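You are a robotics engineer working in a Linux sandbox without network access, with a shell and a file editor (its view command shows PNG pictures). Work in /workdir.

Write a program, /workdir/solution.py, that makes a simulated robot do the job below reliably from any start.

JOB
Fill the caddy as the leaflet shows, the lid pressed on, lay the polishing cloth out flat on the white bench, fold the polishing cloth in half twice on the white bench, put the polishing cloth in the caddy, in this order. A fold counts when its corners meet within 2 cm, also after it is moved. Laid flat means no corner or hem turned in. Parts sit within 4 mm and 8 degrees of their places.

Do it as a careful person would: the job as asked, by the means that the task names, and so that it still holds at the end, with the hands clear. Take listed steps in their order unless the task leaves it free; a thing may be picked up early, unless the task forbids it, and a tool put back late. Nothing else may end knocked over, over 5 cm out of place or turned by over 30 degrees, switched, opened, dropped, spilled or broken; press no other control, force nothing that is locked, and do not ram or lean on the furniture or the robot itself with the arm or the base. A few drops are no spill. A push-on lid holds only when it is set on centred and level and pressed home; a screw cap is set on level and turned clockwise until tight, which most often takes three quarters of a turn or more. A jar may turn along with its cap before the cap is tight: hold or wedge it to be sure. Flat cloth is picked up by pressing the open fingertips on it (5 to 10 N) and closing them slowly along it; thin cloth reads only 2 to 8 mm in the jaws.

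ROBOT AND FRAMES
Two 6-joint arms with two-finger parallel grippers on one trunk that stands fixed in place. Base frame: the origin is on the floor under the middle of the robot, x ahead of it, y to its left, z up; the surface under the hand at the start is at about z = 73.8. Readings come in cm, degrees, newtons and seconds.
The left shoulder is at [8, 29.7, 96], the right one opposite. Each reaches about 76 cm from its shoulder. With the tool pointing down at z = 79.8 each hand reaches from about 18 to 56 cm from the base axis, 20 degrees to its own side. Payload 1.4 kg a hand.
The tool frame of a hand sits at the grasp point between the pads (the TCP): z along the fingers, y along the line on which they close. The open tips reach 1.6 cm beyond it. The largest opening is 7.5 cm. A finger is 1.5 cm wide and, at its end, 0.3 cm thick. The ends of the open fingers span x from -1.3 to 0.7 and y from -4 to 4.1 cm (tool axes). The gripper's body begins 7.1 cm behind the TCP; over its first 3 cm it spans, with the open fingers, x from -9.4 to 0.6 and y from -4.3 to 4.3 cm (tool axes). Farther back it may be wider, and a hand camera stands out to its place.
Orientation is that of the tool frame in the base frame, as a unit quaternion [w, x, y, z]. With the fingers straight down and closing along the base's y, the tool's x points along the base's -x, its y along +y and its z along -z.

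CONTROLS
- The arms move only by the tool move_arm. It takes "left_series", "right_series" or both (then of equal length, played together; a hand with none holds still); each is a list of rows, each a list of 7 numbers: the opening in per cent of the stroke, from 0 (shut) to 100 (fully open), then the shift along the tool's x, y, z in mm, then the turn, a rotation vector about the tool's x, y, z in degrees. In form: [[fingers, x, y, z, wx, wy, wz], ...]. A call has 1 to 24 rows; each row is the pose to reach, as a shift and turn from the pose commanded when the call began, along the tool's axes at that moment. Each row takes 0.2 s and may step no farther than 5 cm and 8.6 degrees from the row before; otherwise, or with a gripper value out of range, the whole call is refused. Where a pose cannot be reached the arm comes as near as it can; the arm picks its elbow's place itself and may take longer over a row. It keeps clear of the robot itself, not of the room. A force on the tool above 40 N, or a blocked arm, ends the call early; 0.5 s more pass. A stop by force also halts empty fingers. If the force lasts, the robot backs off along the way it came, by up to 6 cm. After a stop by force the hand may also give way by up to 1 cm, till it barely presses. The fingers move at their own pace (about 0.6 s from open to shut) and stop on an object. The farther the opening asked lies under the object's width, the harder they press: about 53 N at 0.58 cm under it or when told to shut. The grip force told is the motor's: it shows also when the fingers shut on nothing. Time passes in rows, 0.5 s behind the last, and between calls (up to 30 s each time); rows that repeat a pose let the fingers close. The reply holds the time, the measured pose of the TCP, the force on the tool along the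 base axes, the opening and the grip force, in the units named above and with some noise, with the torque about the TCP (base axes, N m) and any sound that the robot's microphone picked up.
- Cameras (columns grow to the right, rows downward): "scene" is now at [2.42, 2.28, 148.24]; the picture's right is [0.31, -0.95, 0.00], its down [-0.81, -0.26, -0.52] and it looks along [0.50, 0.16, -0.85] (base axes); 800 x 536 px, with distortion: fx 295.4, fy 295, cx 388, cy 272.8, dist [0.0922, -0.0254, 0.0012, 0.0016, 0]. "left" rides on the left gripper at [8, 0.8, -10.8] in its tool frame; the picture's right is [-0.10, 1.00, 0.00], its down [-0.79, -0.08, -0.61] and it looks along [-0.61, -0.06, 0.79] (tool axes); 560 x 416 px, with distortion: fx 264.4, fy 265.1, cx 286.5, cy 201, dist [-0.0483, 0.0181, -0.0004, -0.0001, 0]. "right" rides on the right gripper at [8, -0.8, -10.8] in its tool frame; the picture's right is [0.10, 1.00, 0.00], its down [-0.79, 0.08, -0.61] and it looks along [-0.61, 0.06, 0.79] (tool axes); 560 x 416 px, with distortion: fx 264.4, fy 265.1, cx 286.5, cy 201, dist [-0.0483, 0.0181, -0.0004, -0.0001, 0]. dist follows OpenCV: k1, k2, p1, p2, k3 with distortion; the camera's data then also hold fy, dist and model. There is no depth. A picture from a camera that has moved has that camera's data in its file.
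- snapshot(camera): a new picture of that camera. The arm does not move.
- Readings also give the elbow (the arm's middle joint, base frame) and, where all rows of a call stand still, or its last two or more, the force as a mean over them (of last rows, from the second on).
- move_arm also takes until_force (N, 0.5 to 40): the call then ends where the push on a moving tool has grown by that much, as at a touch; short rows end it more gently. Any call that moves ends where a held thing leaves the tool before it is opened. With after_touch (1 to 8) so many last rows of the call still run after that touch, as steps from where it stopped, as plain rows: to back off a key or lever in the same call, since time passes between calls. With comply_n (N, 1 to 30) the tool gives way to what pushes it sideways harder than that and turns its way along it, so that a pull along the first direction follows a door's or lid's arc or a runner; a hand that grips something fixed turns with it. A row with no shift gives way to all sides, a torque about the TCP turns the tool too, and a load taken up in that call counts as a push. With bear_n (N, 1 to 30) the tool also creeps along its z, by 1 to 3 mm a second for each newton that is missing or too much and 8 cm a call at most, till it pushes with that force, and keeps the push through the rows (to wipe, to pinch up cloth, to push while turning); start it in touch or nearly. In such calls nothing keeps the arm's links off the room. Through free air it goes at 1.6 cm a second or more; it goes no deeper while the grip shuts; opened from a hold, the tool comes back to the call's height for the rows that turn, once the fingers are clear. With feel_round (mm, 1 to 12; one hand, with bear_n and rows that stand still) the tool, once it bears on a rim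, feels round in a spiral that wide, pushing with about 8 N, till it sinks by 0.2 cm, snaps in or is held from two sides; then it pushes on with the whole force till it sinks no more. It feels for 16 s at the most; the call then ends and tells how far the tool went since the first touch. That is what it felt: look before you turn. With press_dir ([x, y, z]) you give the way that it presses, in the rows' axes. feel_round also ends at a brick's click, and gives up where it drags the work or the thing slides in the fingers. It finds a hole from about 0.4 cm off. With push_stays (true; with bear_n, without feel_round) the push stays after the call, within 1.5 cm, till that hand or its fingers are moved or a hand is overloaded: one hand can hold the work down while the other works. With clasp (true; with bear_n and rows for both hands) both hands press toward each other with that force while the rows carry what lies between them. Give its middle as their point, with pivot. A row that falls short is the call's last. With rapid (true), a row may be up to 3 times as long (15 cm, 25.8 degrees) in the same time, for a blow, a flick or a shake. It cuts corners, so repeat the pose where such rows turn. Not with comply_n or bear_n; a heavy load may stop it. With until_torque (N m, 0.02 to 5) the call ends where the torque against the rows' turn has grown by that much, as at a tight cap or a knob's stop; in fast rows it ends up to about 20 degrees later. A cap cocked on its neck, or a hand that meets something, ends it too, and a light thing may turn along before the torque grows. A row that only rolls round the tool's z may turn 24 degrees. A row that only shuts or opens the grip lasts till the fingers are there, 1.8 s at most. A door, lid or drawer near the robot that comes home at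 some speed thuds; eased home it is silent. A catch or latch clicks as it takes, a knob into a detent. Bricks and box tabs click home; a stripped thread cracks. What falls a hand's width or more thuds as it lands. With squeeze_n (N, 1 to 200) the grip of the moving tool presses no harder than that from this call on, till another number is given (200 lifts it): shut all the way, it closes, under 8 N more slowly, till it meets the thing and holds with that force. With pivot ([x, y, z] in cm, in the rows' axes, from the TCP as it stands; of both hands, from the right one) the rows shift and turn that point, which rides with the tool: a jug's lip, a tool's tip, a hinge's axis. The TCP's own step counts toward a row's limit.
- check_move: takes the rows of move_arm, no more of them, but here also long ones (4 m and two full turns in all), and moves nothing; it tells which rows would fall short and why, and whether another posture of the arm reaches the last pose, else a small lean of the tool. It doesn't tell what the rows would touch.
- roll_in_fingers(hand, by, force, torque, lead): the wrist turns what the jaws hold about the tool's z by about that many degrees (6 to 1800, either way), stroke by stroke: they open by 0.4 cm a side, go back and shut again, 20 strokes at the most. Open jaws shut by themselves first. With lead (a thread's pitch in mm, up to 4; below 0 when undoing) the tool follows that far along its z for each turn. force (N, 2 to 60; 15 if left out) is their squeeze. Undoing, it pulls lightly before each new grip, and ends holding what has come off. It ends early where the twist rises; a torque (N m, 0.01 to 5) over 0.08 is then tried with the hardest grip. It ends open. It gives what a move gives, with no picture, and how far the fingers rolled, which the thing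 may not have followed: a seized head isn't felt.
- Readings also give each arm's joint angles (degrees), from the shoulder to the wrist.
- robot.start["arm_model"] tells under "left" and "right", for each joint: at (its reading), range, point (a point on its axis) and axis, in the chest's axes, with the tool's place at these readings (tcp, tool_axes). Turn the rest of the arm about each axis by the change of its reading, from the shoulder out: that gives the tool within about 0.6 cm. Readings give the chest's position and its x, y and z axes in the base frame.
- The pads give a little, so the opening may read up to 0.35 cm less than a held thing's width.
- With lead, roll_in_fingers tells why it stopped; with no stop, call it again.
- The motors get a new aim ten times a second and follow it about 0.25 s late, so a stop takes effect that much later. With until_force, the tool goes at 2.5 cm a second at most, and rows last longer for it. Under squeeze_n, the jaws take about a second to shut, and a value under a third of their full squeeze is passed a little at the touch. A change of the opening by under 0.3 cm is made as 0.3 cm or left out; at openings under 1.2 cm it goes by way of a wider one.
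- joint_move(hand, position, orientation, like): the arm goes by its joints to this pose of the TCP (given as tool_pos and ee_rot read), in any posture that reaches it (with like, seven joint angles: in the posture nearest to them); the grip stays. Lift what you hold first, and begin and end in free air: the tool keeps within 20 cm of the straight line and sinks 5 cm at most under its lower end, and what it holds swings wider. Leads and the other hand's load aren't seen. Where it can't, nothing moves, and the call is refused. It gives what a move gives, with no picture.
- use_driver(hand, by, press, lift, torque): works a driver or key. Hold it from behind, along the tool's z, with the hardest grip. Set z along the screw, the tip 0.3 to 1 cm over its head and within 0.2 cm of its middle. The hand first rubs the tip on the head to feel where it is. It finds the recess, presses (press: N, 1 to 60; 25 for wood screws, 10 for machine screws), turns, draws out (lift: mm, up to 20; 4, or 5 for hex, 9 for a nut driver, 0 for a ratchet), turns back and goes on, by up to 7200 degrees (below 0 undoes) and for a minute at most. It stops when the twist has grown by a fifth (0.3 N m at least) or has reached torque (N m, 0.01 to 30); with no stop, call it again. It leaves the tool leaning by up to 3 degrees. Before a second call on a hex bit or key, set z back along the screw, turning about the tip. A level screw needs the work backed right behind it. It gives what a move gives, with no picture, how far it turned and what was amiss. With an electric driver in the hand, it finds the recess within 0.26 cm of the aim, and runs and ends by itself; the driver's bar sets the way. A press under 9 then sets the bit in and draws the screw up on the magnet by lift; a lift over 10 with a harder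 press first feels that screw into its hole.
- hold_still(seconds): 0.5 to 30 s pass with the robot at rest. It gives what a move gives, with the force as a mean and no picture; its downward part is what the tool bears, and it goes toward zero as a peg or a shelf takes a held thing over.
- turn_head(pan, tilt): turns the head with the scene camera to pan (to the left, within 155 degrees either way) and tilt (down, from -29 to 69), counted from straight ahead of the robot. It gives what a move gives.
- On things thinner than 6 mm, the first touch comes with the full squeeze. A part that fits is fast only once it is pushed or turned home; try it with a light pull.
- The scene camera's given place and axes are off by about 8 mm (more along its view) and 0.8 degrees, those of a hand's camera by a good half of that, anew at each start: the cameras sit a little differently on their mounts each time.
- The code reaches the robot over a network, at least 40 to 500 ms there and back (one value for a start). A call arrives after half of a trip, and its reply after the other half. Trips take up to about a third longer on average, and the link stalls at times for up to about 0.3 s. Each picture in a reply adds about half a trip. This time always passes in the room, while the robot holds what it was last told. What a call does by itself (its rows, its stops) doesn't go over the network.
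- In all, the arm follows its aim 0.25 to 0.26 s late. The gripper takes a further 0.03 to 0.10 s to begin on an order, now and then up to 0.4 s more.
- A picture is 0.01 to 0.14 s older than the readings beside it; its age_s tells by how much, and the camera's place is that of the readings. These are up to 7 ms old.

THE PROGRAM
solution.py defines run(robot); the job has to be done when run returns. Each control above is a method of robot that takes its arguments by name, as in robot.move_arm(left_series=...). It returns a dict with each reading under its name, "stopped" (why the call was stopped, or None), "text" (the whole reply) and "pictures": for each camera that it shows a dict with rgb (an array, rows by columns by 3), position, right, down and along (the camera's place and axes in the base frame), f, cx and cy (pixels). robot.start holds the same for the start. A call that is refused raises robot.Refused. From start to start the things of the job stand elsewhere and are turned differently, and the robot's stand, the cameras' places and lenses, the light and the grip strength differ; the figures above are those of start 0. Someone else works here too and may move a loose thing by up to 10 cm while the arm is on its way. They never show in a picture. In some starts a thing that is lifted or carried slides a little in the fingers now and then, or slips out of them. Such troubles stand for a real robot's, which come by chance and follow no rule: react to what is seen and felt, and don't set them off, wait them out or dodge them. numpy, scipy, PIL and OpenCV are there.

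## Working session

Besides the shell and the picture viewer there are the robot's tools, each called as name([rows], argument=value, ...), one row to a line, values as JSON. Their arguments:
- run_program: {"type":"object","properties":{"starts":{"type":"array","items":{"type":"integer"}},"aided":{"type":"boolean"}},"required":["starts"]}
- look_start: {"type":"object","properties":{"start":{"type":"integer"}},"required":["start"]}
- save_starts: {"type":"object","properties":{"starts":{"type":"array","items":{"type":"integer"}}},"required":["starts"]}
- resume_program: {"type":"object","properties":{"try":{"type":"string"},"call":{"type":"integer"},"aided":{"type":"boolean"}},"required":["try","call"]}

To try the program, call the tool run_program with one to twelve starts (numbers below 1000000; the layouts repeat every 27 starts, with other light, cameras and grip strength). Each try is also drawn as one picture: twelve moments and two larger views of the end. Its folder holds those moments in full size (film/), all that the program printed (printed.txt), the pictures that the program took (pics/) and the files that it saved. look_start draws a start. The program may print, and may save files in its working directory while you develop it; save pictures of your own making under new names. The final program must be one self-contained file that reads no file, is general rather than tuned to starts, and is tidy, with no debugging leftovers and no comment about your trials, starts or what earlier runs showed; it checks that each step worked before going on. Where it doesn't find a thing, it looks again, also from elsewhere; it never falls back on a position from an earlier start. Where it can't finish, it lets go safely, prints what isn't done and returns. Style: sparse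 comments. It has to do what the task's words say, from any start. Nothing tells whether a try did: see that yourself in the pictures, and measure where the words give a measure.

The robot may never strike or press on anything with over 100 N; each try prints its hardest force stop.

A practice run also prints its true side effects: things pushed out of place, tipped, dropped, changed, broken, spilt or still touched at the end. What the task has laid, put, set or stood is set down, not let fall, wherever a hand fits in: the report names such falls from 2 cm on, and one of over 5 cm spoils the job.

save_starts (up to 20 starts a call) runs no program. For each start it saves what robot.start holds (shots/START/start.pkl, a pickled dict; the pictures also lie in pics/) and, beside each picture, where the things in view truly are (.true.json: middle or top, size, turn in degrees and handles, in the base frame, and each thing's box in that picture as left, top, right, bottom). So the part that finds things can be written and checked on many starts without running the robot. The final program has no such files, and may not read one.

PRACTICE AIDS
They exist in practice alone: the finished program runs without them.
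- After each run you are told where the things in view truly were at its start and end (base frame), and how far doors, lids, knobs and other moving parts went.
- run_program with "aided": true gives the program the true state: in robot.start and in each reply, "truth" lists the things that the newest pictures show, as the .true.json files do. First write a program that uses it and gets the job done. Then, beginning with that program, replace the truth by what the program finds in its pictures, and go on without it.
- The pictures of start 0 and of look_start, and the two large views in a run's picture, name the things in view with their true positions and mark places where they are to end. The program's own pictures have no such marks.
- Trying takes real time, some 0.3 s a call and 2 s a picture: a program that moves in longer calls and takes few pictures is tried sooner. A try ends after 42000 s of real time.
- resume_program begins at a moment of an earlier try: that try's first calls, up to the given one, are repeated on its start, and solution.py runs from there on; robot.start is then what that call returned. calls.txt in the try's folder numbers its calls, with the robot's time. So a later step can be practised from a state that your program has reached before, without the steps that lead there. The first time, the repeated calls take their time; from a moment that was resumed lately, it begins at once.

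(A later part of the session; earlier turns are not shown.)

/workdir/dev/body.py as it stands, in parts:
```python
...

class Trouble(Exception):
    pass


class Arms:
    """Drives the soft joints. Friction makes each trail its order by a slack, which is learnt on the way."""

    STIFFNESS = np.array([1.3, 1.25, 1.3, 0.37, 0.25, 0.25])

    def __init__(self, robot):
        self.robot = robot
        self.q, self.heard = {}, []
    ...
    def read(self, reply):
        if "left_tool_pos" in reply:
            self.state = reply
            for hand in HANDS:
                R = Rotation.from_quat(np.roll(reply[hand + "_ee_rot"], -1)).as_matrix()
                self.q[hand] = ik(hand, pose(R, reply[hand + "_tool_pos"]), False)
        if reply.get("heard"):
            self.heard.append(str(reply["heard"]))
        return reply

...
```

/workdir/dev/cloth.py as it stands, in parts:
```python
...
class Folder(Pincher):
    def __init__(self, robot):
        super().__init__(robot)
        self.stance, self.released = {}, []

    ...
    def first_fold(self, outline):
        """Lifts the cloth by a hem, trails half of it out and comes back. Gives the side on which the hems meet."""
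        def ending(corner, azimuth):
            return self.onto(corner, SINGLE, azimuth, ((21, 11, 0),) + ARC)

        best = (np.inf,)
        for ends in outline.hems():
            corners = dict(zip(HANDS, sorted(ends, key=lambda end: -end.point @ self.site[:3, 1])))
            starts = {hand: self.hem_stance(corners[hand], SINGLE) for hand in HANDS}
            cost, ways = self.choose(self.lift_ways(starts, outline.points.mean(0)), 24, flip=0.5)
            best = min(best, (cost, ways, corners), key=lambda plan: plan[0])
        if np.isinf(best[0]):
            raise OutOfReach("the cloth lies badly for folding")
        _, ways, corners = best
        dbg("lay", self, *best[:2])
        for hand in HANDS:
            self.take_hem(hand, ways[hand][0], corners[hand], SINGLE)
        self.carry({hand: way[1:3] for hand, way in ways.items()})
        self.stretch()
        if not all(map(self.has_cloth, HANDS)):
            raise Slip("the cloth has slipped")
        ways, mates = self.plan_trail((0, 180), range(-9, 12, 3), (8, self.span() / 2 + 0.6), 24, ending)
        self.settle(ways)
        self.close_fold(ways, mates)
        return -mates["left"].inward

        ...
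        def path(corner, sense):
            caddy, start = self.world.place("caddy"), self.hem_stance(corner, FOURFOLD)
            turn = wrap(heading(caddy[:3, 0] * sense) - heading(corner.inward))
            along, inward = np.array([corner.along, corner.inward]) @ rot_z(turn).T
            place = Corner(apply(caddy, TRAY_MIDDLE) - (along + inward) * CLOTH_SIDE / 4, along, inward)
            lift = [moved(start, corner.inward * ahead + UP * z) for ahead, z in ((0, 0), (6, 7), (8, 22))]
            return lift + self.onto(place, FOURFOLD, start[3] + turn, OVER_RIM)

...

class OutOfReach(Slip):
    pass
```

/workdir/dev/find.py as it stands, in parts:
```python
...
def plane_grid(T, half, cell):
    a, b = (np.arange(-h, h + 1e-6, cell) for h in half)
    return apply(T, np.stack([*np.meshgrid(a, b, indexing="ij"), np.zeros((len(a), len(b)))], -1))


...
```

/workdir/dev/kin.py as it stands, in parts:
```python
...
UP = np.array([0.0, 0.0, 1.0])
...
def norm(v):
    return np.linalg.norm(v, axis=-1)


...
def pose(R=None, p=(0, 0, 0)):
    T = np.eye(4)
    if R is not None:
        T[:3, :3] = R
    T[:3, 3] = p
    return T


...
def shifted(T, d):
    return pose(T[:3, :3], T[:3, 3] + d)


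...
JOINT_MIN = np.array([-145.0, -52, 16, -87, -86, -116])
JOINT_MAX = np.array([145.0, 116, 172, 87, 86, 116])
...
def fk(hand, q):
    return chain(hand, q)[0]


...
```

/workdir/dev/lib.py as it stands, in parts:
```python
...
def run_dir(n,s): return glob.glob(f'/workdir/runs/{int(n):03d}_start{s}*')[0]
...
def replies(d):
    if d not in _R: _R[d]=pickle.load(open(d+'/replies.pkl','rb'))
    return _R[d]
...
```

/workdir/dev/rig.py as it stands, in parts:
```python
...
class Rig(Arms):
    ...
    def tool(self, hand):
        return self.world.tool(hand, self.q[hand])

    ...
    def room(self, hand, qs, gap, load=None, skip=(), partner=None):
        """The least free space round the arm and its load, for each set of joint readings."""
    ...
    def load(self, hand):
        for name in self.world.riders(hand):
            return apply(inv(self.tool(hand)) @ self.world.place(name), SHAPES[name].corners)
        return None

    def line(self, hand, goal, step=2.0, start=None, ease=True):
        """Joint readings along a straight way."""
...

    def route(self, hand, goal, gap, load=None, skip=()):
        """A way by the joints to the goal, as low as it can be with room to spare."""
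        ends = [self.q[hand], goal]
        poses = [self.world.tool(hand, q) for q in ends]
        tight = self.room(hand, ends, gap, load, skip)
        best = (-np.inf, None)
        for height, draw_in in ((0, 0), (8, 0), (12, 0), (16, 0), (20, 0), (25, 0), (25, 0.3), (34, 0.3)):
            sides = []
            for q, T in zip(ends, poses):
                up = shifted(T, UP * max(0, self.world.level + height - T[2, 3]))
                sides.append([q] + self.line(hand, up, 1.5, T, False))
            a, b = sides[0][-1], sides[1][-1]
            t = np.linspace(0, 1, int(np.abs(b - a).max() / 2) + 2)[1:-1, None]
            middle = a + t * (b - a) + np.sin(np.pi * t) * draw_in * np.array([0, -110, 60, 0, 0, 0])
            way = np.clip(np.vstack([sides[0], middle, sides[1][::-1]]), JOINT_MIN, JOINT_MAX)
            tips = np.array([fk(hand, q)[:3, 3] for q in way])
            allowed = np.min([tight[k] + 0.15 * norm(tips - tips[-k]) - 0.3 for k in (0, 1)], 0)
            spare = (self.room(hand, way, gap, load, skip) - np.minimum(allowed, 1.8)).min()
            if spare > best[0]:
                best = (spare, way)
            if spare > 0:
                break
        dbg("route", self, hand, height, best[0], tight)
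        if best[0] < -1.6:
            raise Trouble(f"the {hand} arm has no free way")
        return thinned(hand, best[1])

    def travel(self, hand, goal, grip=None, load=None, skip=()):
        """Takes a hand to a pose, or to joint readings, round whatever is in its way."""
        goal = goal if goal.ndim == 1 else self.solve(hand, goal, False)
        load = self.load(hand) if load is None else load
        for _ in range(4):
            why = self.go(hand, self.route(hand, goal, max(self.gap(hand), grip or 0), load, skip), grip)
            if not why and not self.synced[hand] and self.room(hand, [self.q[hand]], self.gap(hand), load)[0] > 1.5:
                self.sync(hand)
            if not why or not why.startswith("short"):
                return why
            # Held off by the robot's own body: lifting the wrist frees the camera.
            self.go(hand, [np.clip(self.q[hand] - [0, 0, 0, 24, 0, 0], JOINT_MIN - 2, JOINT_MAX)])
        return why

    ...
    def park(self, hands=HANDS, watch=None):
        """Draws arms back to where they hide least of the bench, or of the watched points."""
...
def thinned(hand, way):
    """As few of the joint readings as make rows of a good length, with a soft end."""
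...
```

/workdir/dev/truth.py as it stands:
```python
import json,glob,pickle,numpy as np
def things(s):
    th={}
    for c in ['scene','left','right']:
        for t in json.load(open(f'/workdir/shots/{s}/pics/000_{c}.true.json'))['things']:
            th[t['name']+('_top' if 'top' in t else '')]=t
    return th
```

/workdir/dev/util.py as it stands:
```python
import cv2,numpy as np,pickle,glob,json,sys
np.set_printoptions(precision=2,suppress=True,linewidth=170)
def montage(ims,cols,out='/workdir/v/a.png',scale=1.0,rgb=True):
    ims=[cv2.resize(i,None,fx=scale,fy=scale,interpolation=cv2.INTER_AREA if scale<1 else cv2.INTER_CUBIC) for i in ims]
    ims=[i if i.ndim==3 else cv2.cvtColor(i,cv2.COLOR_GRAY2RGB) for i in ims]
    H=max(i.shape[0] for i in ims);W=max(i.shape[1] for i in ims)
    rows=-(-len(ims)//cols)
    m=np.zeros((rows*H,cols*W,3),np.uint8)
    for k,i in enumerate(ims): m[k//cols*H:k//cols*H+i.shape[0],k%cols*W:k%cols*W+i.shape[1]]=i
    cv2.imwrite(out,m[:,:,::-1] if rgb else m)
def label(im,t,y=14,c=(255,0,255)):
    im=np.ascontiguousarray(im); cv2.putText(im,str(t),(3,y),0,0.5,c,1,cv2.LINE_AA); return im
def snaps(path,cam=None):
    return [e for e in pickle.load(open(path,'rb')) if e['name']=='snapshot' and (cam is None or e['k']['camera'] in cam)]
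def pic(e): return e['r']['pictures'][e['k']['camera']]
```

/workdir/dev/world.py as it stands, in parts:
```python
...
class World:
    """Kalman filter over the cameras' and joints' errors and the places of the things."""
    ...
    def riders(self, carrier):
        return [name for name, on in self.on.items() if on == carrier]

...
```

```bash
cd /workdir && cat dev/parts.py dev/p1.py
```

```text
# ---------------------------------------------------------------- filling the caddy

PAD = np.array([0.0, 0.0, 0.9])
TIPS_AT = {"tin": 2.85, "lid": 0.22, "brush": 8.3, "flask": 3.5, "cork": 2.95}
LID_SEAT = 3.5
TILTS = (-24, -12, 0, 12, 24, 34, 42, 49)
SURE = {"caddy": 0.7, "tin": 0.55, "lid": 0.62, "brush": 0.52, "flask": 0.52, "cork": 0.68, "stand": 0.68}


class Slip(Trouble):
    pass


class Grasp:
    """The tool's pose in a part's axes, and the part's width there."""

    def __init__(self, name, azimuth, tilt):
        shape, R = SHAPES[name], tool_axes(azimuth, tilt)
        self.azimuth, self.tilt = azimuth, tilt
        self.T = pose(R, np.r_[-(R @ PAD)[:2], TIPS_AT[name] + tip_drop(R)])
        self.width = 2 * (np.abs(R[:2, 1]) @ shape.half[:2] if isinstance(shape, Box) else shape.radius)
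        self.opening = min(self.width + 2.0, STROKE)


class Packer(Rig):
    def find_room(self):
        """Draws the arms in, then finds the bench and the leaflet."""
        pan, tilt = self.state["head pan, tilt"]
        for _ in range(4):
            tucked = {hand: np.array([pan + 5 * SIDE[hand], -48, 100, 80, 0, 0]) for hand in HANDS}
            ways = {}
            for hand in HANDS:
                T = self.tool(hand)
                rise = self.line(hand, shifted(T, UP * max(0, 96 - T[2, 3])), 3, ease=False)
                ways[hand] = [(q, self.grip[hand]) for q in thinned(hand, rise + list(np.linspace(rise[-1], tucked[hand], 60)))]
            if not self.follow(ways):
                break
            self.follow({hand: [(self.q[hand] - [0, 0, 0, 24, 0, 0], self.grip[hand])] for hand in HANDS})
        for hand in HANDS:
            self.sync(hand)
        for turn in (0, -12, 12, 0):
            if turn or "bench" in self.world.slot:
                self.read(self.robot.turn_head(pan=pan + turn, tilt=tilt))
            view = self.look()
            level = 74.0
            self.world.reset("bench", find_bench(view, level) + [level], [1.5, 1.5, 1.5, 1.0])
            if self.observe(view, "bench", 0.6) >= 0.6:
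                break
        else:
            raise Trouble("the bench wasn't found")
        self.balance(view)
        score, T = find_leaflet(view, self.bench)
        if score > 0.35:
            self.world.put("leaflet", T)
        self.survey()

    def calibrate(self, hand):
        """Learns where a hand truly is by looking at the things that the head has seen."""
        self.park([OTHER[hand]])
        things = [self.world.place(name)[:3, 3] for name in self.world.riders(None) if name != "leaflet"]
        middle, count = np.mean(things, 0), 0
        for aside, far in ((0, 32), (-14, 28), (10, 28), (0, 40), (-20, 40)):
            if self.peer(hand, middle + self.bench[:3, 1] * aside, far):
                view = self.look(hand)
                support = self.world.observe_all(view)
                dbg("calibrate", self, hand, support, self.world.joint_error(hand, self.q[hand]))
                if support >= 0.25:
                    count += 1
                    for name in ["bench"] + self.world.riders(None):
                        if name == "bench" or (name != "leaflet" and self.in_sight(view, name) > 0.5):
                            self.observe(view, name, 0.6)
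            if count == 2:
                return

    def track(self, view, name):
        """Finds a thing on the bench afresh; forgets it if its place shows empty."""
        world = self.world
        taken = [(other, world.place(other)) for other in world.riders(None)
                 if other == "caddy" != name or (name, other) == ("stand", "cork")]
        score, T = find_thing(view, name, self.bench, taken)
        if name in PARTS and name != "lid" and score < 0.74:
            lying = find_thing(view, name, self.bench, taken, True)
            score, T = lying if lying[0] > score + 0.08 else (score, T)
        dbg("track", self, view, name, score, T)
        if score < SURE[name]:
            if name in PARTS and name in world.on and self.in_sight(view, name) > 0.7:
                world.forget(name)
            return False
        upright = T[2, 2] > 0.9
        spin = 0.0 if upright and isinstance(SHAPES[name], Lathe) else 4.0
        same = name in world.on and world.on[name] is None
        if same:
            d = untwist(inv(world.place(name)) @ T)
            period = {"cork": 180, "stand": 90}.get(name, 360)
            same = norm(d[:3]) < 1.5 and abs(wrap(norm(d[3:]), period)) < 12
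        if same:
            world.loosen(name, [0.12, 0.12, 0, 0, 0, spin / 6])
        else:
            world.put(name, T if spin else pose(p=T[:3, 3]), [1.0, 1.0, 0, 0, 0, spin])
        if self.observe(view, name) < 0.5 and same:
            world.put(name, T if spin else pose(p=T[:3, 3]), [1.0, 1.0, 0, 0, 0, spin])
            self.observe(view, name)
        return True

    def survey(self, wanted=("caddy",)):
        """Looks over the bench with the head; for what is missing, from other places too."""
        self.park()
        view = self.look()
        self.scan(view)
        self.heap = heap_points(view, self.bench, ~self.cover(view, "bench"))
        for hand, aside in (("right", -22), ("left", 18), ("right", 0), ("left", 0), ("right", -36)):
            if all(name in self.world.on for name in wanted):
                return
            self.park([OTHER[hand]])
            if self.peer(hand, apply(self.bench, [-16, aside, 0])):
                self.scan(self.look(hand), [name for name in wanted if name not in self.world.on])
        for name in wanted:
            if name not in self.world.on:
                raise Trouble(f"the {name} wasn't found")

    def scan(self, view, names=("caddy",) + PARTS + ("stand",)):
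        for name in names:
            if self.world.on.get(name) is None:
                self.track(view, name)

    def peer(self, hand, point, far=30.0):
        """Points a hand's camera at a spot."""
        qs, cost = [], []
        ahead = heading(point - arm_root(hand))
        for tilt in (-30, -15, 0, 15):
            for turn in (-50, -25, 0, 25, 50):
                R = tool_axes(ahead + turn, tilt)
                q = self.solve(hand, pose(R, point - R @ apply(self.world.mount(hand), [0, -0.25 * far, far])))
                if q is not None:
                    qs.append(q)
                    cost.append(abs(tilt + 15) + 0.4 * abs(turn))
        cost = np.array(cost) + 1e3 * (self.room(hand, qs, STROKE) < 2) if qs else [1e3]
        return np.min(cost) < 1e3 and not self.travel(hand, qs[np.argmin(cost)], STROKE)

    # Planning

    def seat(self, name, turn=0.0):
        """Where a part belongs, turned about its axis."""
        if name == "lid":
            return self.world.place("tin") @ pose(rot_z(turn), UP * LID_SEAT)
        return self.world.place("caddy") @ pose(rot_z(turn), [POCKET[name], POCKET_ROW, CADDY_FLOOR])

    def holds(self, name, T, tilts, taking):
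        """How good each (hand, tilt, azimuth) is for taking or leaving the part at T."""
        shape, found = SHAPES[name], {}
        for hand in HANDS:
            trials = {}
            for tilt in tilts:
                for azimuth in range(0, 360, 90 if isinstance(shape, Box) else 10):
                    grasp = Grasp(name, azimuth, tilt)
                    tool = T @ grasp.T
                    if abs(tool[2, 1]) > 0.1 or tool[2, 2] > -0.4:
                        continue
                    qs = [self.solve(hand, shifted(tool, UP * z)) for z in (-0.5, 4.0)]
                    if qs[0] is not None and qs[1] is not None:
                        gap = round(grasp.opening if taking else grasp.width + 0.7, 1)
                        trials.setdefault(gap, []).append((tilt, azimuth, self.solve(hand, tool, False), qs[1]))
            for gap, entries in trials.items():
                skip = [name, OTHER[hand]] + ["tin"] * (name == "lid" and not taking)
                low, high = (self.room(hand, [e[k] for e in entries], gap, skip=skip) for k in (2, 3))
                for (tilt, azimuth, q, above), room in zip(entries, np.minimum(low, high)):
                    slack = np.min([np.minimum(v - JOINT_MIN, JOINT_MAX - v) for v in (q, above)])
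                    if room > 0.25:
                        found[hand, tilt, azimuth] = (-3 * max(0, 1.5 - room) ** 2 - 0.03 * max(0, 10 - slack) ** 2
                                                      - (tilt / 45) ** 2 - (q[4] / 90) ** 2 - (q[5] / 130) ** 2)
        return found

    def transfer(self, name, takes, leaves):
        """The best way to take and leave with one grasp: (score, hand, grasp, turn at the end)."""
        period = 180 if isinstance(SHAPES[name], Box) else 1
        ends = {}
        for (hand, tilt, azimuth), score in leaves.items():
            key = (hand, tilt, azimuth % period)
            ends[key] = max(ends.get(key, (-np.inf, 0)), (score, azimuth))
        best = (-np.inf,)
        for (hand, tilt, azimuth), score in takes.items():
            end, final = ends.get((hand, tilt, azimuth % period), (-np.inf, 0))
            if score + end > best[0]:
                best = (score + end, hand, Grasp(name, azimuth, tilt), final - azimuth)
        return best

    def free_spots(self, name, count):
        spots = plane_grid(self.bench @ pose(p=[-15, -4, 0]), (13, 28), 2.0).reshape(-1, 3)
        free = np.minimum(*(self.distance(spots + UP * z, [name]) for z in (1, 4)))
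        reach = np.max([np.abs(norm(spots[:, :2] - arm_root(hand)[:2]) - 38) for hand in HANDS], 0)
        chosen = []
        for k in np.argsort(0.2 * reach - free):
            if free[k] > SHAPES[name].radius + 1.5 and all(norm(spots[k] - other) > 9 for other in chosen):
                chosen.append(spots[k])
        return chosen[:count]

    def plan(self, name):
        """The next move of a part: (hand, grasp, turn, bench pose or None for its seat)."""
        T = self.world.place(name)
        tilts = TILTS if T[2, 2] > 0.9 else (-62, -54, -46, 54, 60, 66)
        takes = self.holds(name, T, tilts, True)
        leaves = self.holds(name, self.seat(name), TILTS, False)
        best = self.transfer(name, takes, leaves) + (None,)
        if best[0] < -5:
            for spot in self.free_spots(name, 7):
                for turn in range(0, 180, 30) if isinstance(SHAPES[name], Box) else [0]:
                    relay = pose(rot_z(turn), spot)
                    first = self.transfer(name, takes, self.holds(name, relay, tilts, False))
                    if first[0] - 2 > best[0]:
                        score = first[0] - 2 + max(self.transfer(name, self.holds(name, relay, TILTS, True), leaves)[0], -40)
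                        best = max(best, (score, *first[1:], relay), key=lambda option: option[0])
        dbg("plan", self, name, best, len(takes), len(leaves))
        if not np.isfinite(best[0]) or not leaves:
            raise Trouble(f"no hand can bring the {name} to its place")
        return best[1:]

    # Handling

    def sight(self, hand, name):
        """Looks at a loose part from close by. False if it isn't where it was thought to be."""
        view = self.look(hand)
        before = self.world.place(name)
        self.world.loosen(name, [0.15, 0.15, 0, 0, 0, 1.0 * (isinstance(SHAPES[name], Box) or before[2, 2] < 0.9)])
        for other in self.world.riders(None):
            if other in ("leaflet", name) or self.in_sight(view, other) < 0.6:
                continue
            if norm(self.world.place(other)[:3, 3] - before[:3, 3]) < 14 + SHAPES[other].radius:
                if self.observe(view, other) < 0.35:
                    self.track(view, other)
        if self.observe(view, name) < 0.5 and not self.track(view, name):
            return False
        d = untwist(inv(before) @ self.world.place(name))
        return norm(d[:3]) < 2.5 and norm(d[3:]) < 15

    def pick(self, hand, name, grasp):
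        world = self.world

        def goal(over):
            T = world.place(name) @ grasp.T
            T = shifted(T, UP * max(0, world.level + 0.2 + tip_drop(T) - T[2, 3]))
            top = apply(world.place(name), SHAPES[name].corners)[:, 2].max()
            return T if over is None else shifted(T, UP * (top + over + tip_drop(T) - T[2, 3]))

        self.park([OTHER[hand]])
        if self.travel(hand, goal(3.5), grasp.opening) or not self.sight(hand, name):
            raise Slip(f"the {name} wasn't where it had been seen")
        for _ in range(3):
            if self.glide(hand, goal(1.0)) or not self.sight(hand, name):
                raise Slip(f"the {name} has moved")
            if norm((self.tool(hand) - goal(1.0))[:2, 3]) < 0.45:
                break
        if self.room(hand, [self.solve(hand, goal(None), False)], grasp.opening, skip=[name])[0] < 0:
            raise Slip(f"something stands in the way of the {name}")
        why = self.glide(hand, goal(None), 0.8, free=False)
        for _ in range(2):
            if not why and norm((self.tool(hand) - goal(None))[:3, 3] * [1, 1, 2 if name == "lid" else 1]) > 0.25:
                why = self.glide(hand, goal(None), 0.5, free=False)
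        dbg("at", self, hand, "grasp", goal(None))
        if not why:
            self.jaws(hand, 0.0, 3, squeeze_n=200)
        if why or abs(self.gap(hand) - grasp.width + 0.25) > 0.7:
            self.jaws(hand, grasp.opening)
            self.glide(hand, shifted(self.tool(hand), UP * 6))
            raise Slip(f"the {name} wasn't gripped")
        tool = self.tool(hand)
        T = world.place(name)
        middle = apply(inv(tool) @ T, UP * grasp.T[2, 3])
        boxy = isinstance(SHAPES[name], Box)
        self.doubt[hand][1:4, 0, 0] += 0.15
        world.put(name, shifted(T, -tool[:3, 1] * middle[1]), [0.25, 0.2, 0.15, 1.5, 1.5, 4.0 if boxy else 1.5], hand)
        self.glide(hand, shifted(tool, UP * 1.6), 0.8)
        self.see_held(self.look(hand), name)

    def see_held(self, view, name):
        hand, world = view.hand, self.world
        if self.gap(hand) > 1.0:
            for doubt in ([0.04, 0.02, 0.04, 0.2, 0.5, 0.2], [0.5, 0.1, 0.5, 1.5, 8, 1.5]):
                world.loosen(name, doubt)
                if self.observe(view, name, 0.55) >= 0.55:
                    return
        raise Slip(f"the {name} has slipped")

    def see_seat(self, view, name):
        world = self.world
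        for doubt in ([0.02, 0.02, 0, 0, 0, 0.1], [0.7, 0.7, 0, 0, 0, 3]):
            world.loosen("caddy", doubt)
            if self.observe(view, "caddy", 0.5) >= 0.5:
                if name == "lid":
                    self.observe(view, "tin", 0.6)
                return True
        return False

    def tool_for(self, hand, name, T):
        """The tool's pose that brings the held part to T; a round part keeps the jaws' own turn."""
        held = inv(self.tool(hand)) @ self.world.place(name)
        return T @ inv(held)

    def align(self, hand, name, turn, height):
        """Holds the part over its seat, by eye."""
        for attempt in range(7):
            why = self.glide(hand, self.tool_for(hand, name, shifted(self.seat(name, turn), UP * height)), 0.7)
            view = self.look(hand)
            self.see_held(view, name)
            if why or not self.see_seat(view, name):
                return False
            miss = untwist(inv(shifted(self.seat(name, turn), UP * height)) @ self.world.place(name))
            dbg("align", self, name, miss)
            if norm(miss[:3]) > 2.5:
                return False
            if norm(miss[:2]) < 0.07 + 0.012 * attempt and abs(miss[2]) < 0.3 and norm(miss[3:]) < 1.5:
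                break
        return True

    def bring(self, hand, name, turn, height):
        """Carries the part to just over its seat, also if the caddy has been moved meanwhile."""
        for _ in range(3):
            over = self.tool_for(hand, name, shifted(self.seat(name, turn), UP * (height + 1.8)))
            if self.solve(hand, over) is None:
                break
            self.travel(hand, over)
            view = self.look(hand)
            self.see_held(view, name)
            if self.see_seat(view, name) and self.align(hand, name, turn, height):
                return
            self.glide(hand, shifted(self.tool(hand), UP * 4))
            if not any(self.track(self.look(camera), "caddy") for camera in (None, hand)):
                break
        raise Slip(f"the place for the {name} wasn't reached")

    def lower(self, hand, name, T):
        """Lowers the held part toward T. Gives how far above it has stayed."""
        self.glide(hand, self.tool_for(hand, name, T), 0.4, free=False)
        return self.world.place(name)[2, 3] - T[2, 3]

    def insert(self, hand, name, turn):
        depth = CADDY_TOP - CADDY_FLOOR
        for attempt in range(5):
            self.bring(hand, name, turn, depth + 0.35)
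            self.lower(hand, name, shifted(self.seat(name, turn), UP * (depth - 0.7)))
            view = self.look(hand)
            self.see_held(view, name)
            self.see_seat(view, name)
            height = (inv(self.seat(name, turn)) @ self.world.place(name))[2, 3]
            dbg("align", self, name + " in", untwist(inv(self.seat(name, turn)) @ self.world.place(name)))
            if height < depth - 0.25:
                for push in (0.15, 0.6):
                    if self.lower(hand, name, shifted(self.seat(name, turn), -UP * push)) - push < 0.2:
                        break
                return self.release(hand, name, self.seat(name, turn), "caddy")
            self.glide(hand, shifted(self.tool(hand), UP * 1.0))
        raise Slip(f"the {name} didn't go into its pocket")

    def press(self, hand, forces):
        """Pushes straight down, harder and harder, till something snaps home."""
        q, self.heard = self.q[hand], []
        for force in forces:
            order = self.pushing(hand, q, -UP * force)
            why = self.play({hand: [(between, self.grip[hand]) for between in np.linspace(self.order[hand], order, 4)[1:]]})
            dbg("say", self, hand, f"press {force}")
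            if why or self.snapped() or norm((fk(hand, q) - fk(hand, self.q[hand]))[:2, 3]) > 0.8:
                break
        q = self.q[hand]
        self.play({hand: [(self.pushing(hand, q, -UP * share * force), self.grip[hand]) for share in (0.6, 0.25, 0)]})
        self.way[hand] = np.zeros(6)
        return self.snapped()

    def snapped(self):
        return any("snap" in sound or "click" in sound for sound in self.heard)

    def cap(self, hand, turn):
        """Sets the lid on the tin and presses it home, if need be with the shut fingertips."""
        self.bring(hand, "lid", turn, SHAPES["tin"].height - LID_SEAT + 0.3)
        self.lower(hand, "lid", shifted(self.seat("lid", turn), UP * 0.2))
        home = self.press(hand, (4, 10, 16, 22, 28))
        self.release(hand, "lid", self.seat("lid", turn), "caddy")
        if not home:
            R = self.tool(hand)[:3, :3]
            tips = FINGER_OUTLINE[2:] * [1, 0, 1] @ R.T
            over = pose(R, apply(self.seat("lid"), UP * SHAPES["lid"].height) - tips[np.argmin(tips[:, 2])])
            self.jaws(hand, 0.0)
            self.glide(hand, shifted(over, UP * 1.5))
            self.glide(hand, over, 0.5, free=False)
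            home = self.press(hand, (8, 16, 24, 32))
            self.glide(hand, shifted(over, UP * 3.5))
            self.jaws(hand, STROKE)
        return home

    def release(self, hand, name, T, on=None):
        boxy = isinstance(SHAPES[name], Box)
        self.jaws(hand, min(self.gap(hand) + 1.0, STROKE), 3)
        self.world.put(name, T, [0.1, 0.1, 0.05, 0.5, 0.5, 2.0 * boxy] if on else [0.4, 0.4, 0, 0, 0, 3.0 * boxy], on)
        self.doubt[hand][1:4, 0, 0] += 0.15
        tool = self.tool(hand)
        top = apply(T, SHAPES[name].corners)[:, 2].max()
        self.glide(hand, shifted(tool, UP * (top + 2.5 + tip_drop(tool) - tool[2, 3])), 1.0)

    def set_down(self, hand, name, T):
        self.travel(hand, self.tool_for(hand, name, shifted(T, UP * 2.0)))
        self.see_held(self.look(hand), name)
        self.lower(hand, name, shifted(T, UP * 0.7))
        for push in np.arange(0.1, 1.6, 0.35):
            if self.lower(hand, name, shifted(T, -UP * push)) > 0.3:
                break
        self.release(hand, name, T)

    def seated(self, hand, name):
        """Whether the part is seen to sit in its place."""
        view = self.look(hand)
        self.see_seat(view, None)
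        self.world.loosen(name, [0.1, 0.1, 0.25, 2, 2, 0])
        support = self.observe(view, name)
        miss = inv(self.seat(name)) @ self.world.place(name)
        dbg("align", self, name + " seated", untwist(miss))
        return support > 0.45 and norm(miss[:3, 3]) < 0.4 and miss[2, 2] > np.cos(np.radians(8))

    def unload(self, hand):
        """After a mishap: puts down what the hand may still hold."""
        for name in self.world.riders(hand):
            if self.gap(hand) > 1.0:
                tool, here = self.tool(hand), self.world.place(name)
                drop = here[2, 3] - apply(here, SHAPES[name].corners)[:, 2].min()
                spots = sorted(self.free_spots(name, 12), key=lambda spot: norm(spot - here[:3, 3]))
                for spot in spots:
                    turn = rot_z(heading(spot - arm_root(hand)) - heading(tool[:3, 3] - arm_root(hand)))
                    T = pose(turn @ here[:3, :3], spot + UP * drop)
                    q = self.solve(hand, self.tool_for(hand, name, T))
                    if q is not None and self.room(hand, [q], self.gap(hand) + 1)[0] > 0.3:
                        self.travel(hand, self.tool_for(hand, name, shifted(T, UP * 3)))
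                        for push in np.arange(-2.0, 1.6, 0.5):
                            if self.lower(hand, name, shifted(T, -UP * push)) > 0.4:
                                break
                        break
                self.release(hand, name, self.world.place(name))
            self.world.forget(name)

    def fit(self, name):
        """Brings one part to its place and sees that it sits there."""
        for _ in range(9):
            if name not in self.world.on:
                self.survey(("caddy", name))
            hand, grasp, turn, relay = self.plan(name)
            try:
                self.pick(hand, name, grasp)
                if relay is not None:
                    self.set_down(hand, name, relay @ pose(rot_z(turn)))
                    continue
                if name == "lid":
                    self.cap(hand, turn)
                else:
                    self.insert(hand, name, turn)
                if self.seated(hand, name):
                    return
                self.world.forget(name)
            except Slip as slip:
                dbg("slip", self, slip)
                self.unload(hand)
                self.survey(("caddy", name))
        raise Trouble(f"the {name} isn't in its place")


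def run(robot):
    rig = Packer(robot)
    rig.find_room()
    for hand in HANDS:
        rig.calibrate(hand)
    for name in PARTS:
        rig.fit(name)
        dbg("stage", rig, name)
    rig.park()
    rig.look()
    dbg("stage", rig, "filled")
```

```bash
cd /workdir && cat dev/world.py; cat dev/t6.py; cat dev/lib.py; dev/lg 40 7 0 999 'follow\| obs \|touch\|STAGE\| inf ' 190 | tail -40
```

```text
# ---------------------------------------------------------------- the things of the job

CADDY_TOP, CADDY_FLOOR = 3.0, 0.6
POCKET_ROW = 10.8
POCKET = {"tin": -7.2, "brush": -2.0, "flask": 2.5, "cork": 7.91}
TRAY_MIDDLE, TRAY_HALF = np.array([0.0, -4.0, CADDY_FLOOR]), 10.0
BENCH_HALF = np.array([34.8, 48.2])
LEAFLET_FACE = np.array([[0, -21, 0.2], [14.3, -21, 26.5], [14.3, 21, 26.5], [0, 21, 0.2]])
PARTS = ("tin", "lid", "brush", "flask", "cork")
SHAPES = {
    "bench": Wire([stroke(rectangle([0, 0, 0], BENCH_HALF), 1.0, True),
                   stroke(rectangle([0, 0, -3], BENCH_HALF)[[0, 3]], 2.0)]),
    "leaflet": Wire([stroke(LEAFLET_FACE, 1.0, True)]),
    "caddy": Box([21.4, 29.4, CADDY_TOP], "wood", 0.8, [
        ring([POCKET["tin"], POCKET_ROW, CADDY_TOP], 2.8, 48),
        ring([POCKET["brush"], POCKET_ROW, CADDY_TOP], 0.99, 28),
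        ring([POCKET["flask"], POCKET_ROW, CADDY_TOP], 1.7, 36),
        stroke(rectangle([POCKET["cork"], POCKET_ROW, CADDY_TOP], [1.95, 2.65]), 0.4, True),
        stroke(rectangle([0, TRAY_MIDDLE[1], CADDY_TOP], [TRAY_HALF] * 2), 1.0, True)]),
    "stand": Box([5.0, 5.0, 2.4], "olive", top=[ring([0, 0, 2.4], 1.05, 16)]),
    "tin": Lathe([(2.68, 0), (2.7, 0.45), (2.7, 3.1), (2.68, 4.32)], [1, 2, 3], "- green - yellow"),
    "lid": Lathe([(2.94, 0), (2.94, 0.95), (2.84, 1.08)], [0, 2], "green - green"),
    "brush": Lathe([(0.85, 0), (0.85, 4.4), (1.02, 5.8), (1.12, 5.85), (1.16, 7.9), (1.5, 10.7), (1.0, 11)],
                   [0, 2], "red red - - bristle - bristle"),
    "flask": Lathe([(1.55, 0), (1.57, 2.5), (1.57, 5.1), (1.55, 5.7), (0.95, 6.9), (1.0, 6.95), (1.0, 8.3)],
                   [0, 1, 2, 6], "brown pale - brown - black black"),
    "cork": Box([3.5, 4.9, 4.75], "wood"),
}


class World:
    """Kalman filter over the cameras' and joints' errors and the places of the things."""

    PLAY = np.array([0.14, 0.14, 0.2, 0.25, 0.2, 0.2])

    def __init__(self, mounts):
        self.mounts = mounts
        self.x, self.P, self.slot = np.zeros(0), np.zeros((0, 0)), {}
        self.rest, self.on, self.q = {}, {}, {}
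        self.seen_from = {hand: np.zeros(6) for hand in HANDS}
        self.reset("head", np.zeros(6), [0.5, 0.5, 0.8, 0.55, 0.55, 0.55])
        for hand in HANDS:
            self.reset((hand, "joints"), np.zeros(6), [0.9, 1.3, 1.6, 2.8, 2.2, 2.6])
            self.reset((hand, "play"), np.zeros(6), self.PLAY)
            self.reset((hand, "mount"), np.zeros(6), [0.3, 0.3, 0.5, 0.3, 0.3, 0.3])

    def reset(self, key, value, spread):
        if key not in self.slot:
            self.slot[key] = slice(len(self.x), len(self.x) + len(value))
            self.x, self.P = np.pad(self.x, (0, len(value))), np.pad(self.P, (0, len(value)))
        s = self.slot[key]
        self.x[s], self.P[s], self.P[:, s] = value, 0, 0
        self.loosen(key, spread)

    def loosen(self, key, spread):
        s = self.slot[key]
        self.P[s, s] += np.diag(np.square(spread))

    def put(self, name, T, spread=(0.6, 0.6, 0, 0, 0, 5), on=None):
        """Notes a thing at T; it rests on the bench, or goes with another thing or a hand."""
        self.on[name] = on
        self.rest[name] = inv(self.carrier(on, self.x)) @ T
        self.reset(name, np.zeros(6), spread)

    def forget(self, name):
        self.rest.pop(name, None)
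        self.on.pop(name, None)

    def riders(self, carrier):
        return [name for name, on in self.on.items() if on == carrier]

    @property
    def level(self):
        return self.x[self.slot["bench"]][3]

    def carrier(self, on, x):
        if on in HANDS:
            return self.tool(on, self.q[on], x)
        return self.place(on, x) if on else pose(p=UP * x[self.slot["bench"]][3])

    def place(self, name, x=None):
        x = self.x if x is None else x
        a = x[self.slot[name]]
        if name == "bench":
            return pose(rot_z(a[2]), a[[0, 1, 3]])
        rest = self.rest[name]
        return self.carrier(self.on[name], x) @ pose(rot_vec(a[3:]) @ rest[:3, :3], rest[:3, 3] + a[:3])

    def mount(self, hand, x=None):
        return self.mounts[hand] @ twist((self.x if x is None else x)[self.slot[hand, "mount"]])

    def kinship(self, hand, q):
        return np.exp(-(norm(q - self.seen_from[hand]) / 45) ** 2)

    def joint_error(self, hand, q, x=None):
        x = self.x if x is None else x
        return x[self.slot[hand, "joints"]] + self.kinship(hand, q) * x[self.slot[hand, "play"]]

    def tool(self, hand, q, x=None):
        return fk(hand, q + self.joint_error(hand, q, x))

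    def arm_moved(self, hand, q):
        keep = self.kinship(hand, q) * (0.85 if norm(q - self.seen_from[hand]) > 0.3 else 1)
        s = self.slot[hand, "play"]
        self.x[s] *= keep
        self.P[s] *= keep
        self.P[:, s] *= keep
        self.loosen((hand, "play"), self.PLAY * np.sqrt(1 - keep ** 2))
        self.seen_from[hand] = q

    def camera(self, view, x=None):
        x = self.x if x is None else x
        if view.hand is None:
            return view.told @ twist(x[self.slot["head"]])
        return self.tool(view.hand, view.q, x) @ self.mount(view.hand, x)

    def keys_of(self, view):
        return ["head"] if view.hand is None else [(view.hand, k) for k in ("joints", "play", "mount")]

    def slope(self, measure, keys):
        H = np.zeros((len(measure(self.x)), len(self.x)))
        here = measure(self.x)
        for i in np.concatenate([np.arange(len(self.x))[self.slot[k]] for k in keys]):
            x = self.x.copy()
            x[i] += 0.01
            H[:, i] = (measure(x) - here) / 0.01
        return H

    def learn(self, miss, keys, noise):
        """Corrects the state so that miss(x) comes near zero; refuses what is too unlikely."""
        H = self.slope(miss, keys)
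        S = H @ self.P @ H.T + np.diag(np.square(noise))
        r = miss(self.x)
        if r @ np.linalg.solve(S, r) > 20:
            return False
        gain = self.P @ H.T @ np.linalg.inv(S)
        self.x, self.P = self.x - gain @ r, self.P - gain @ S @ gain.T
        return True

    def match(self, view, shape, relative, keys, need, noise, commit=True):
        """Fits the shape, seen at relative(x), and learns from it. Gives the share of edges found."""
        T0 = relative(self.x)
        back = inv(T0)
        H = self.slope(lambda x: untwist(back @ relative(x)), keys)
        L = np.linalg.cholesky(H @ self.P @ H.T + np.diag(np.square(noise)))
        fit = locate(view, shape, lambda y: T0 @ twist(L @ y), 6)
        if fit is None or fit.x @ fit.x > 36:
            return 0.0
        if commit and fit.support[0] >= need:
            gain = np.linalg.solve(L, H @ self.P).T
            self.x = self.x + gain @ fit.x
            self.P = self.P - gain @ (np.eye(6) - np.linalg.inv(np.eye(6) + fit.information / 3)) @ gain.T
            view.T = self.camera(view)
        return fit.support[0]

    def observe(self, view, name, need=0.5, commit=True):
        far = norm(self.place(name)[:3, 3] - view.T[:3, 3])
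        on = self.on.get(name)
        lean = {"bench": 0.1, "caddy": 0.12, "leaflet": 1.5}.get(name, 0.2 if on else 0.6)
        noise = [0.02 + (0.006 if name == "leaflet" else 0.0012) * far] * 3 + [lean] * 3
        shape = Sunk(SHAPES[name], CADDY_TOP - CADDY_FLOOR) if on == "caddy" and name in POCKET else SHAPES[name]
        keys = self.keys_of(view) + ["bench", name] + ["caddy"] * (on == "caddy")
        return self.match(view, shape, lambda x: inv(self.camera(view, x)) @ self.place(name, x),
                          keys, need, noise, commit)

    def observe_all(self, view):
        """Learns the camera's pose from all that stands on the bench together."""
        names = [name for name in self.on if self.on[name] not in HANDS and name != "leaflet"]
        back = inv(self.place("bench"))
        group = Group([(SHAPES[name], back @ self.place(name)) for name in names + ["bench"]])
        return self.match(view, group, lambda x: inv(self.camera(view, x)) @ self.place("bench", x),
                          self.keys_of(view) + ["bench"], 0.25, [0.35] * 3 + [0.4] * 3)

    def observe_fingers(self, view, gap):
        shape = Wire([stroke(P, 0.3) for P in both_fingers(FINGER_OUTLINE, gap)])
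        return self.match(view, shape, lambda x: inv(self.mount(view.hand, x)), [(view.hand, "mount")],
                          0.7, [0.04] * 3 + [0.3] * 3)
from lib import *
def fake(s):
    d=pickle.load(open(f'/workdir/shots/{s}/start.pkl','rb'));th=things(s)
    class R: start=d
    r=Packer.__new__(Packer);Arms.__init__(r,R);r.world=w=World({});w.q=r.q;tb=th['white bench_top']
    w.reset('bench',[*tb['top'][:2],tb['yaw']+90,tb['top'][2]],[.1]*4)
    for n,N in NAMES.items():
        if N in th: w.put(n,pose(rot_z(th[N]['yaw']*(n in('caddy','cork','stand'))),[*th[N]['centre'][:2],w.level]))
    if 'stand' not in w.on: w.put('stand',r.bench@pose(p=[-7,-13,0]))
    w.put('leaflet',r.bench@pose(p=[10,-7,0]))
    c=np.array(th['polishing cloth']['centre']) if 'polishing cloth' in th else None
    r.heap=np.zeros((0,3)) if c is None else c+np.random.default_rng(0).uniform(-1,1,(40,3))*[7,4,0]
    return r
if __name__=='__main__':
  def dbg(k,*a):
    global out
    if k=='plan':
        b=a[2];out+=' | %s %.1f'%(a[1],b[0])+(' %s t%d%s'%(b[1][0],b[2].tilt,' RELAY' if b[4] is not None else '') if len(b)>2 else ' (%d,%d)'%a[3:5])
  import lib;lib.dbg=dbg
  for s in map(int,sys.argv[1:]):
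    r=fake(s);out='';t=time.time()
    if 'caddy' not in r.world.on: print(s,'no caddy');continue
    for n in PARTS:
        if n in r.world.on:
            try: r.plan(n)
            except Trouble as e: pass
        r.world.put(n,r.seat(n),on='caddy')
    print(s,out,'%.0fs'%(time.time()-t))
import sys,time,os; sys.path.insert(0,'/workdir/dev')
from util import *
from truth import things
MODS=[m for m in ('kin','view','shapes','body','world','find','rig','parts','outline','hands','cloth','job') if os.path.exists(f'/workdir/dev/{m}.py')]
def dbg(*a,**k): pass
for m in MODS: exec(compile(open(f'/workdir/dev/{m}.py').read(),f'/workdir/dev/{m}.py','exec'))
NAMES={'tin':'beeswax tin','lid':'tin lid','brush':'round wax brush','flask':'small oil flask','cork':'cork block','stand':'brush stand','caddy':'caddy'}
def joints(st,h):
    a=st[h+'_joint angles'];s=SIDE[h]
    return np.array([-s*a[0],a[1],a[3],a[4],s*(a[5]-90),-s*a[6]])
def mask_robot(v,st):
    B=inv(v.T);m=v.hull(apply(B,SHELF.corners+SHELF_AT),3)
    for h in HANDS:
        q=joints(st,h)
        for a,b,r in limbs(h,q): m|=v.hull(apply(B,np.vstack([a+BALL*(r+.7),b+BALL*(r+.7)])),3)
        for P in gripper_parts(7.5): m|=v.hull(apply(B@fk(h,q),P),5)
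    v.clear=~m
def draw(v,shape,T,im,c=(255,0,255)):
    _,px,_=edge_pixels(v,shape,T)
    for p in np.round(px).astype(int): im[p[1],p[0]]=c
def run_dir(n,s): return glob.glob(f'/workdir/runs/{int(n):03d}_start{s}*')[0]
_R={}
def replies(d):
    if d not in _R: _R[d]=pickle.load(open(d+'/replies.pkl','rb'))
    return _R[d]
def looks(d): return [k for k,r in enumerate(replies(d)) if r[0]=='snapshot']
def get_view(d,n):
    name,k,r=replies(d)[n];cam=k['camera'];p=dict(r['pictures'][cam])
    F=[f for f in sorted(glob.glob(d+'/pics/*.png'),key=lambda f:int(os.path.basename(f).split('_')[0])) if not os.path.basename(f).startswith('000')]
    L=looks(d);p['rgb']=cv2.imread(F[L.index(n)-len(L)])[:,:,::-1].copy()
    v=View(p);v.hand=None if cam=='scene' else cam;i=v.info=r.get('view');v.n=n
    if i:
        v.T=i['T'];v.white=i['white'];v.clear=np.unpackbits(i['clear'])[:v.height*v.width].reshape(v.height,v.width)>0
    t=r.get('truth');v.truth={x['name']+('_top' if 'top' in x else ''):x for x in ((t['things'] if isinstance(t,dict) else t) if t else [])}
    return v
3 642s CLOTH 0 area 0.99 flaw 0.64 [ 0.1 -0.2 -0.6 -0.2] 0.90 0.60 open 1.00 [0.1 0.1 0.4 1. ] 
3 642s lay 0.52 l [13 19]>[26 22] roll -113>-108 tilt 0 bank 0 lean 0 r [ 4 45]>[17 48] roll 21>33 tilt 12 bank 0 lean 0
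3 642s route left 0 0.30 [2.6 1.29]
6 651s corner [ 0.5 -0.8] seen-true [ 0.5 -1.4 -0.9]
11 660s pinch left 0.18 [-100.18 0. 0. ]
11 660s route right 0 0.30 [2.6 1.14]
13 664s corner [ 1.8 -1.2] seen-true [ 0.2 -0.6 -0.5]
18 672s pinch right 0.18 [79.82 12. 0. ]
20 677s stretch 29.12 27.25
21 678s lay -4.02 l [10 16]>[20 20] roll -120>-111 tilt 12 bank 50 lean 0 r [ 0 42]>[11 46] roll 13>26 tilt 0 bank -50 lean 0
26 695s corner [-2.5 0.7] seen-true [-0.3 -1.2 -0.7]
27 695s corner [ 2.6 -2. ] seen-true [-0. -0.7 -1.1]
30 698s DOWN l z 0.6 0.18 0[-1.1 -1.1 0.6] 3[-0.9 -0.7 1.9] MEET [1.4 1.4] all 29.2
31 698s DOWN r z 1.3 0.18 1[-1.1 -1.8 0.9] 2[-1.6 -0.5 1. ] MEET [1.4 1.4] all 29.2
35 703s DOWN l z 11.0 1.38 0[0.3 1.3 0.7] 3[0.7 1. 0.7] MEET [0.5 1.3] all 29.6
36 703s DOWN r z 10.5 1.38 1[-0.8 0.8 1. ] 2[-1.3 1.8 0.4] MEET [0.5 1.3] all 29.6
36 703s route left 34 -1.60 [-0.13 2.6 ]
36 703s Traceback (most recent call last):
 File "solution.py", line 2536, in run
 _run(Spy(robot))
 ~~~~^^^^^^^^^^^^
 File "solution.py", line 2417, in run
 rig.pack_cloth()
 ~~~~~~~~~~~~~~^^
 File "solution.py", line 2379, in pack_cloth
 outline = self.see_cloth()
 File "solution.py", line 2031, in see_cloth
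 self.park(watch=plane_grid(zone @ pose(p=[0, 16, 0]), (22, 30), 4).reshape(-1, 3))
 ~~~~~~~~~^^^^^^^^^^^^^^^^^^^^^^^^^^^^^^^^^^^^^^^^^^^^^^^^^^^^^^^^^^^^^^^^^^^^^^^^^
 File "solution.py", line 1214, in park
 self.travel(hand, goal)
 ~~~~~~~~~~~^^^^^^^^^^^^
 File "solution.py", line 1184, in travel
 why = self.go(hand, self.route(hand, goal, max(self.gap(hand), grip or 0), load, skip), grip)
 ~~~~~~~~~~^^^^^^^^^^^^^^^^^^^^^^^^^^^^^^^^^^^^^^^^^^^^^^^^^^^^^^^^
 File "solution.py", line 1176, in route
 raise Trouble(f"the {hand} arm has no free way")
<run_path>.Trouble: the left arm has no free way
```

```bash
cd /workdir/dev && cat > t12.py <<'E'
from lib import *
def revive(n,s,call=None,stage=None):
    d=run_dir(n,s);R=replies(d)
    F=sorted(glob.glob(d+'/state_*.pkl'),key=os.path.getmtime)
    st=pickle.load(open(F[-1] if stage is None else f'{d}/state_{stage}.pkl','rb'))
    rep=[r for _,_,r in R[:None if call is None else call+1] if 'left_tool_pos' in r][-1]
    class Rb: start=rep
    rig=Folder.__new__(Folder);Arms.__init__(rig,Rb);q=dict(rig.q)
    w=World.__new__(World);w.__dict__.update(st.pop('world'));rig.__dict__.update(st);rig.world=w;rig.q=w.q=q
    return rig
if __name__=='__main__':
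    r=revive(40,7)
    print(r.q)
    for skip in ([],['cloth'],['right'],['cloth','right']):
        print(skip,r.room('left',[r.q['left']],1.4,skip=skip))
    def dbg(*a): print(a[0],a[2:])
    import lib;lib.dbg=dbg
    r.travel=lambda h,g:(print(h,g),[ (print(sk),r.route(h,g,1.4,skip=sk)) for sk in (['right'],)])
    zone = r.bench @ pose(p=[-12, 0, 0.1])
    r.park(watch=plane_grid(zone @ pose(p=[0, 16, 0]), (22, 30), 4).reshape(-1, 3))
E
python t12.py
```

```text
{'left': array([ 29.78,  -6.  , 155.09, -12.17, -41.26, 115.69]), 'right': array([ 75.13,  66.73,  41.44,  68.63, -50.73,  -8.94])}
[] [-0.13]
['cloth'] [-0.13]
['right'] [-0.13]
['cloth', 'right'] [-0.13]
left [ 33.91 -48.   100.    80.     0.     0.  ]
['right']
route ('left', 34, np.float64(-1.6039717569731489), array([-0.13,  2.6 ]))Traceback (most recent call last):
  File "/workdir/dev/t12.py", line 20, in <module>
    r.park(watch=plane_grid(zone @ pose(p=[0, 16, 0]), (22, 30), 4).reshape(-1, 3))
    ~~~~~~^^^^^^^^^^^^^^^^^^^^^^^^^^^^^^^^^^^^^^^^^^^^^^^^^^^^^^^^^^^^^^^^^^^^^^^^^
  File "/workdir/dev/rig.py", line 229, in park
    self.travel(hand, goal)
    ~~~~~~~~~~~^^^^^^^^^^^^
  File "/workdir/dev/t12.py", line 18, in <lambda>
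    r.travel=lambda h,g:(print(h,g),[ (print(sk),r.route(h,g,1.4,skip=sk)) for sk in (['right'],)])
                                                 ~~~~~~~^^^^^^^^^^^^^^^^^
  File "/workdir/dev/rig.py", line 191, in route
    raise Trouble(f"the {hand} arm has no free way")
lib.Trouble: the left arm has no free way
```

```bash
cd /workdir/dev && python - <<'E'
s=open('rig.py').read()
a=s.index('    def route(self');b=s.index('    def travel(self')
s=s[:a]+'''    def detours(self, hand, ends):
        """Ways by the joints between two sets of readings, from the lowest to the most roundabout."""
        def through(*stops):
            return np.vstack([np.linspace(a, b, int(np.abs(b - a).max() / 2) + 2) for a, b in zip(stops, stops[1:])])

        for out in (0, 9):
            for height, draw_in in ((0, 0), (8, 0), (12, 0), (16, 0), (20, 0), (25, 0), (25, 0.3), (34, 0.3)):
                sides = []
                for q in ends:
                    T = self.world.tool(hand, q)
                    up = shifted(T, UP * max(0, self.world.level + height - T[2, 3]) + [out * (T[0, 3] < 32), 0, 0])
                    sides.append([q] + self.line(hand, up, 1.5, T, False))
                middle = through(sides[0][-1], sides[1][-1])
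                middle += np.outer(np.sin(np.linspace(0, np.pi, len(middle))), [0, -110, 60, 0, 0, 0]) * draw_in
                yield np.vstack([sides[0], middle, sides[1][::-1]])
        dice = np.random.default_rng(0)
        for _ in range(80 * (not self.world.riders(hand))):
            yield through(ends[0], *(0.8 * a + 0.2 * b + dice.normal(0, 18, 6) for a, b in (ends, ends[::-1])), ends[1])

    def route(self, hand, goal, gap, load=None, skip=()):
        """The first way to the goal that has room to spare, else the one with most room."""
        ends = [self.q[hand], goal]
        tight = self.room(hand, ends, gap, load, skip)
        best = (-np.inf, None)
        for way in self.detours(hand, ends):
            way = np.clip(way, JOINT_MIN, JOINT_MAX)
            tips = np.array([fk(hand, q)[:3, 3] for q in way])
            allowed = np.min([tight[k] + 0.15 * norm(tips - tips[-k]) - 0.3 for k in (0, 1)], 0)
            spare = (self.room(hand, way, gap, load, skip) - np.minimum(allowed, 1.8)).min()
            if spare > best[0]:
                best = (spare, way)
            if spare > 0:
                break
        dbg("route", self, hand, len(best[1]), best[0], tight)
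        if best[0] < -1.6:
            raise Blocked(f"the {hand} arm has no free way")
        return thinned(hand, best[1])

'''+s[b:]
open('rig.py','w').write(s)
s=open('body.py').read()
s=s.replace('''class Trouble(Exception):
    pass
''','''class Trouble(Exception):
    """The job can't go on."""


class Slip(Trouble):
    """A step went wrong and may be tried again."""


class Blocked(Slip):
    """A step can't be done with things lying as they do."""
''')
open('body.py','w').write(s)
s=open('parts.py').read()
s=s.replace('''class Slip(Trouble):
    pass


''','')
open('parts.py','w').write(s)
s=open('cloth.py').read()
s=s.replace('''

class OutOfReach(Slip):
    pass
''','').replace('OutOfReach','Blocked')
open('cloth.py','w').write(s)
E
time python t12.py
```

```text
{'left': array([ 29.78,  -6.  , 155.09, -12.17, -41.26, 115.69]), 'right': array([ 75.13,  66.73,  41.44,  68.63, -50.73,  -8.94])}
[] [-0.13]
['cloth'] [-0.13]
['right'] [-0.13]
['cloth', 'right'] [-0.13]
left [ 33.91 -48.   100.    80.     0.     0.  ]
['right']
route ('left', 86, np.float64(0.3), array([-0.13,  2.6 ]))
right [ 33.91 -45.   130.    50.     0.     0.  ]
['right']
route ('right', 61, np.float64(0.6648024248082949), array([2.46, 2.6 ]))
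real	0m0.858s
user	0m0.935s
sys	0m0.079s
```

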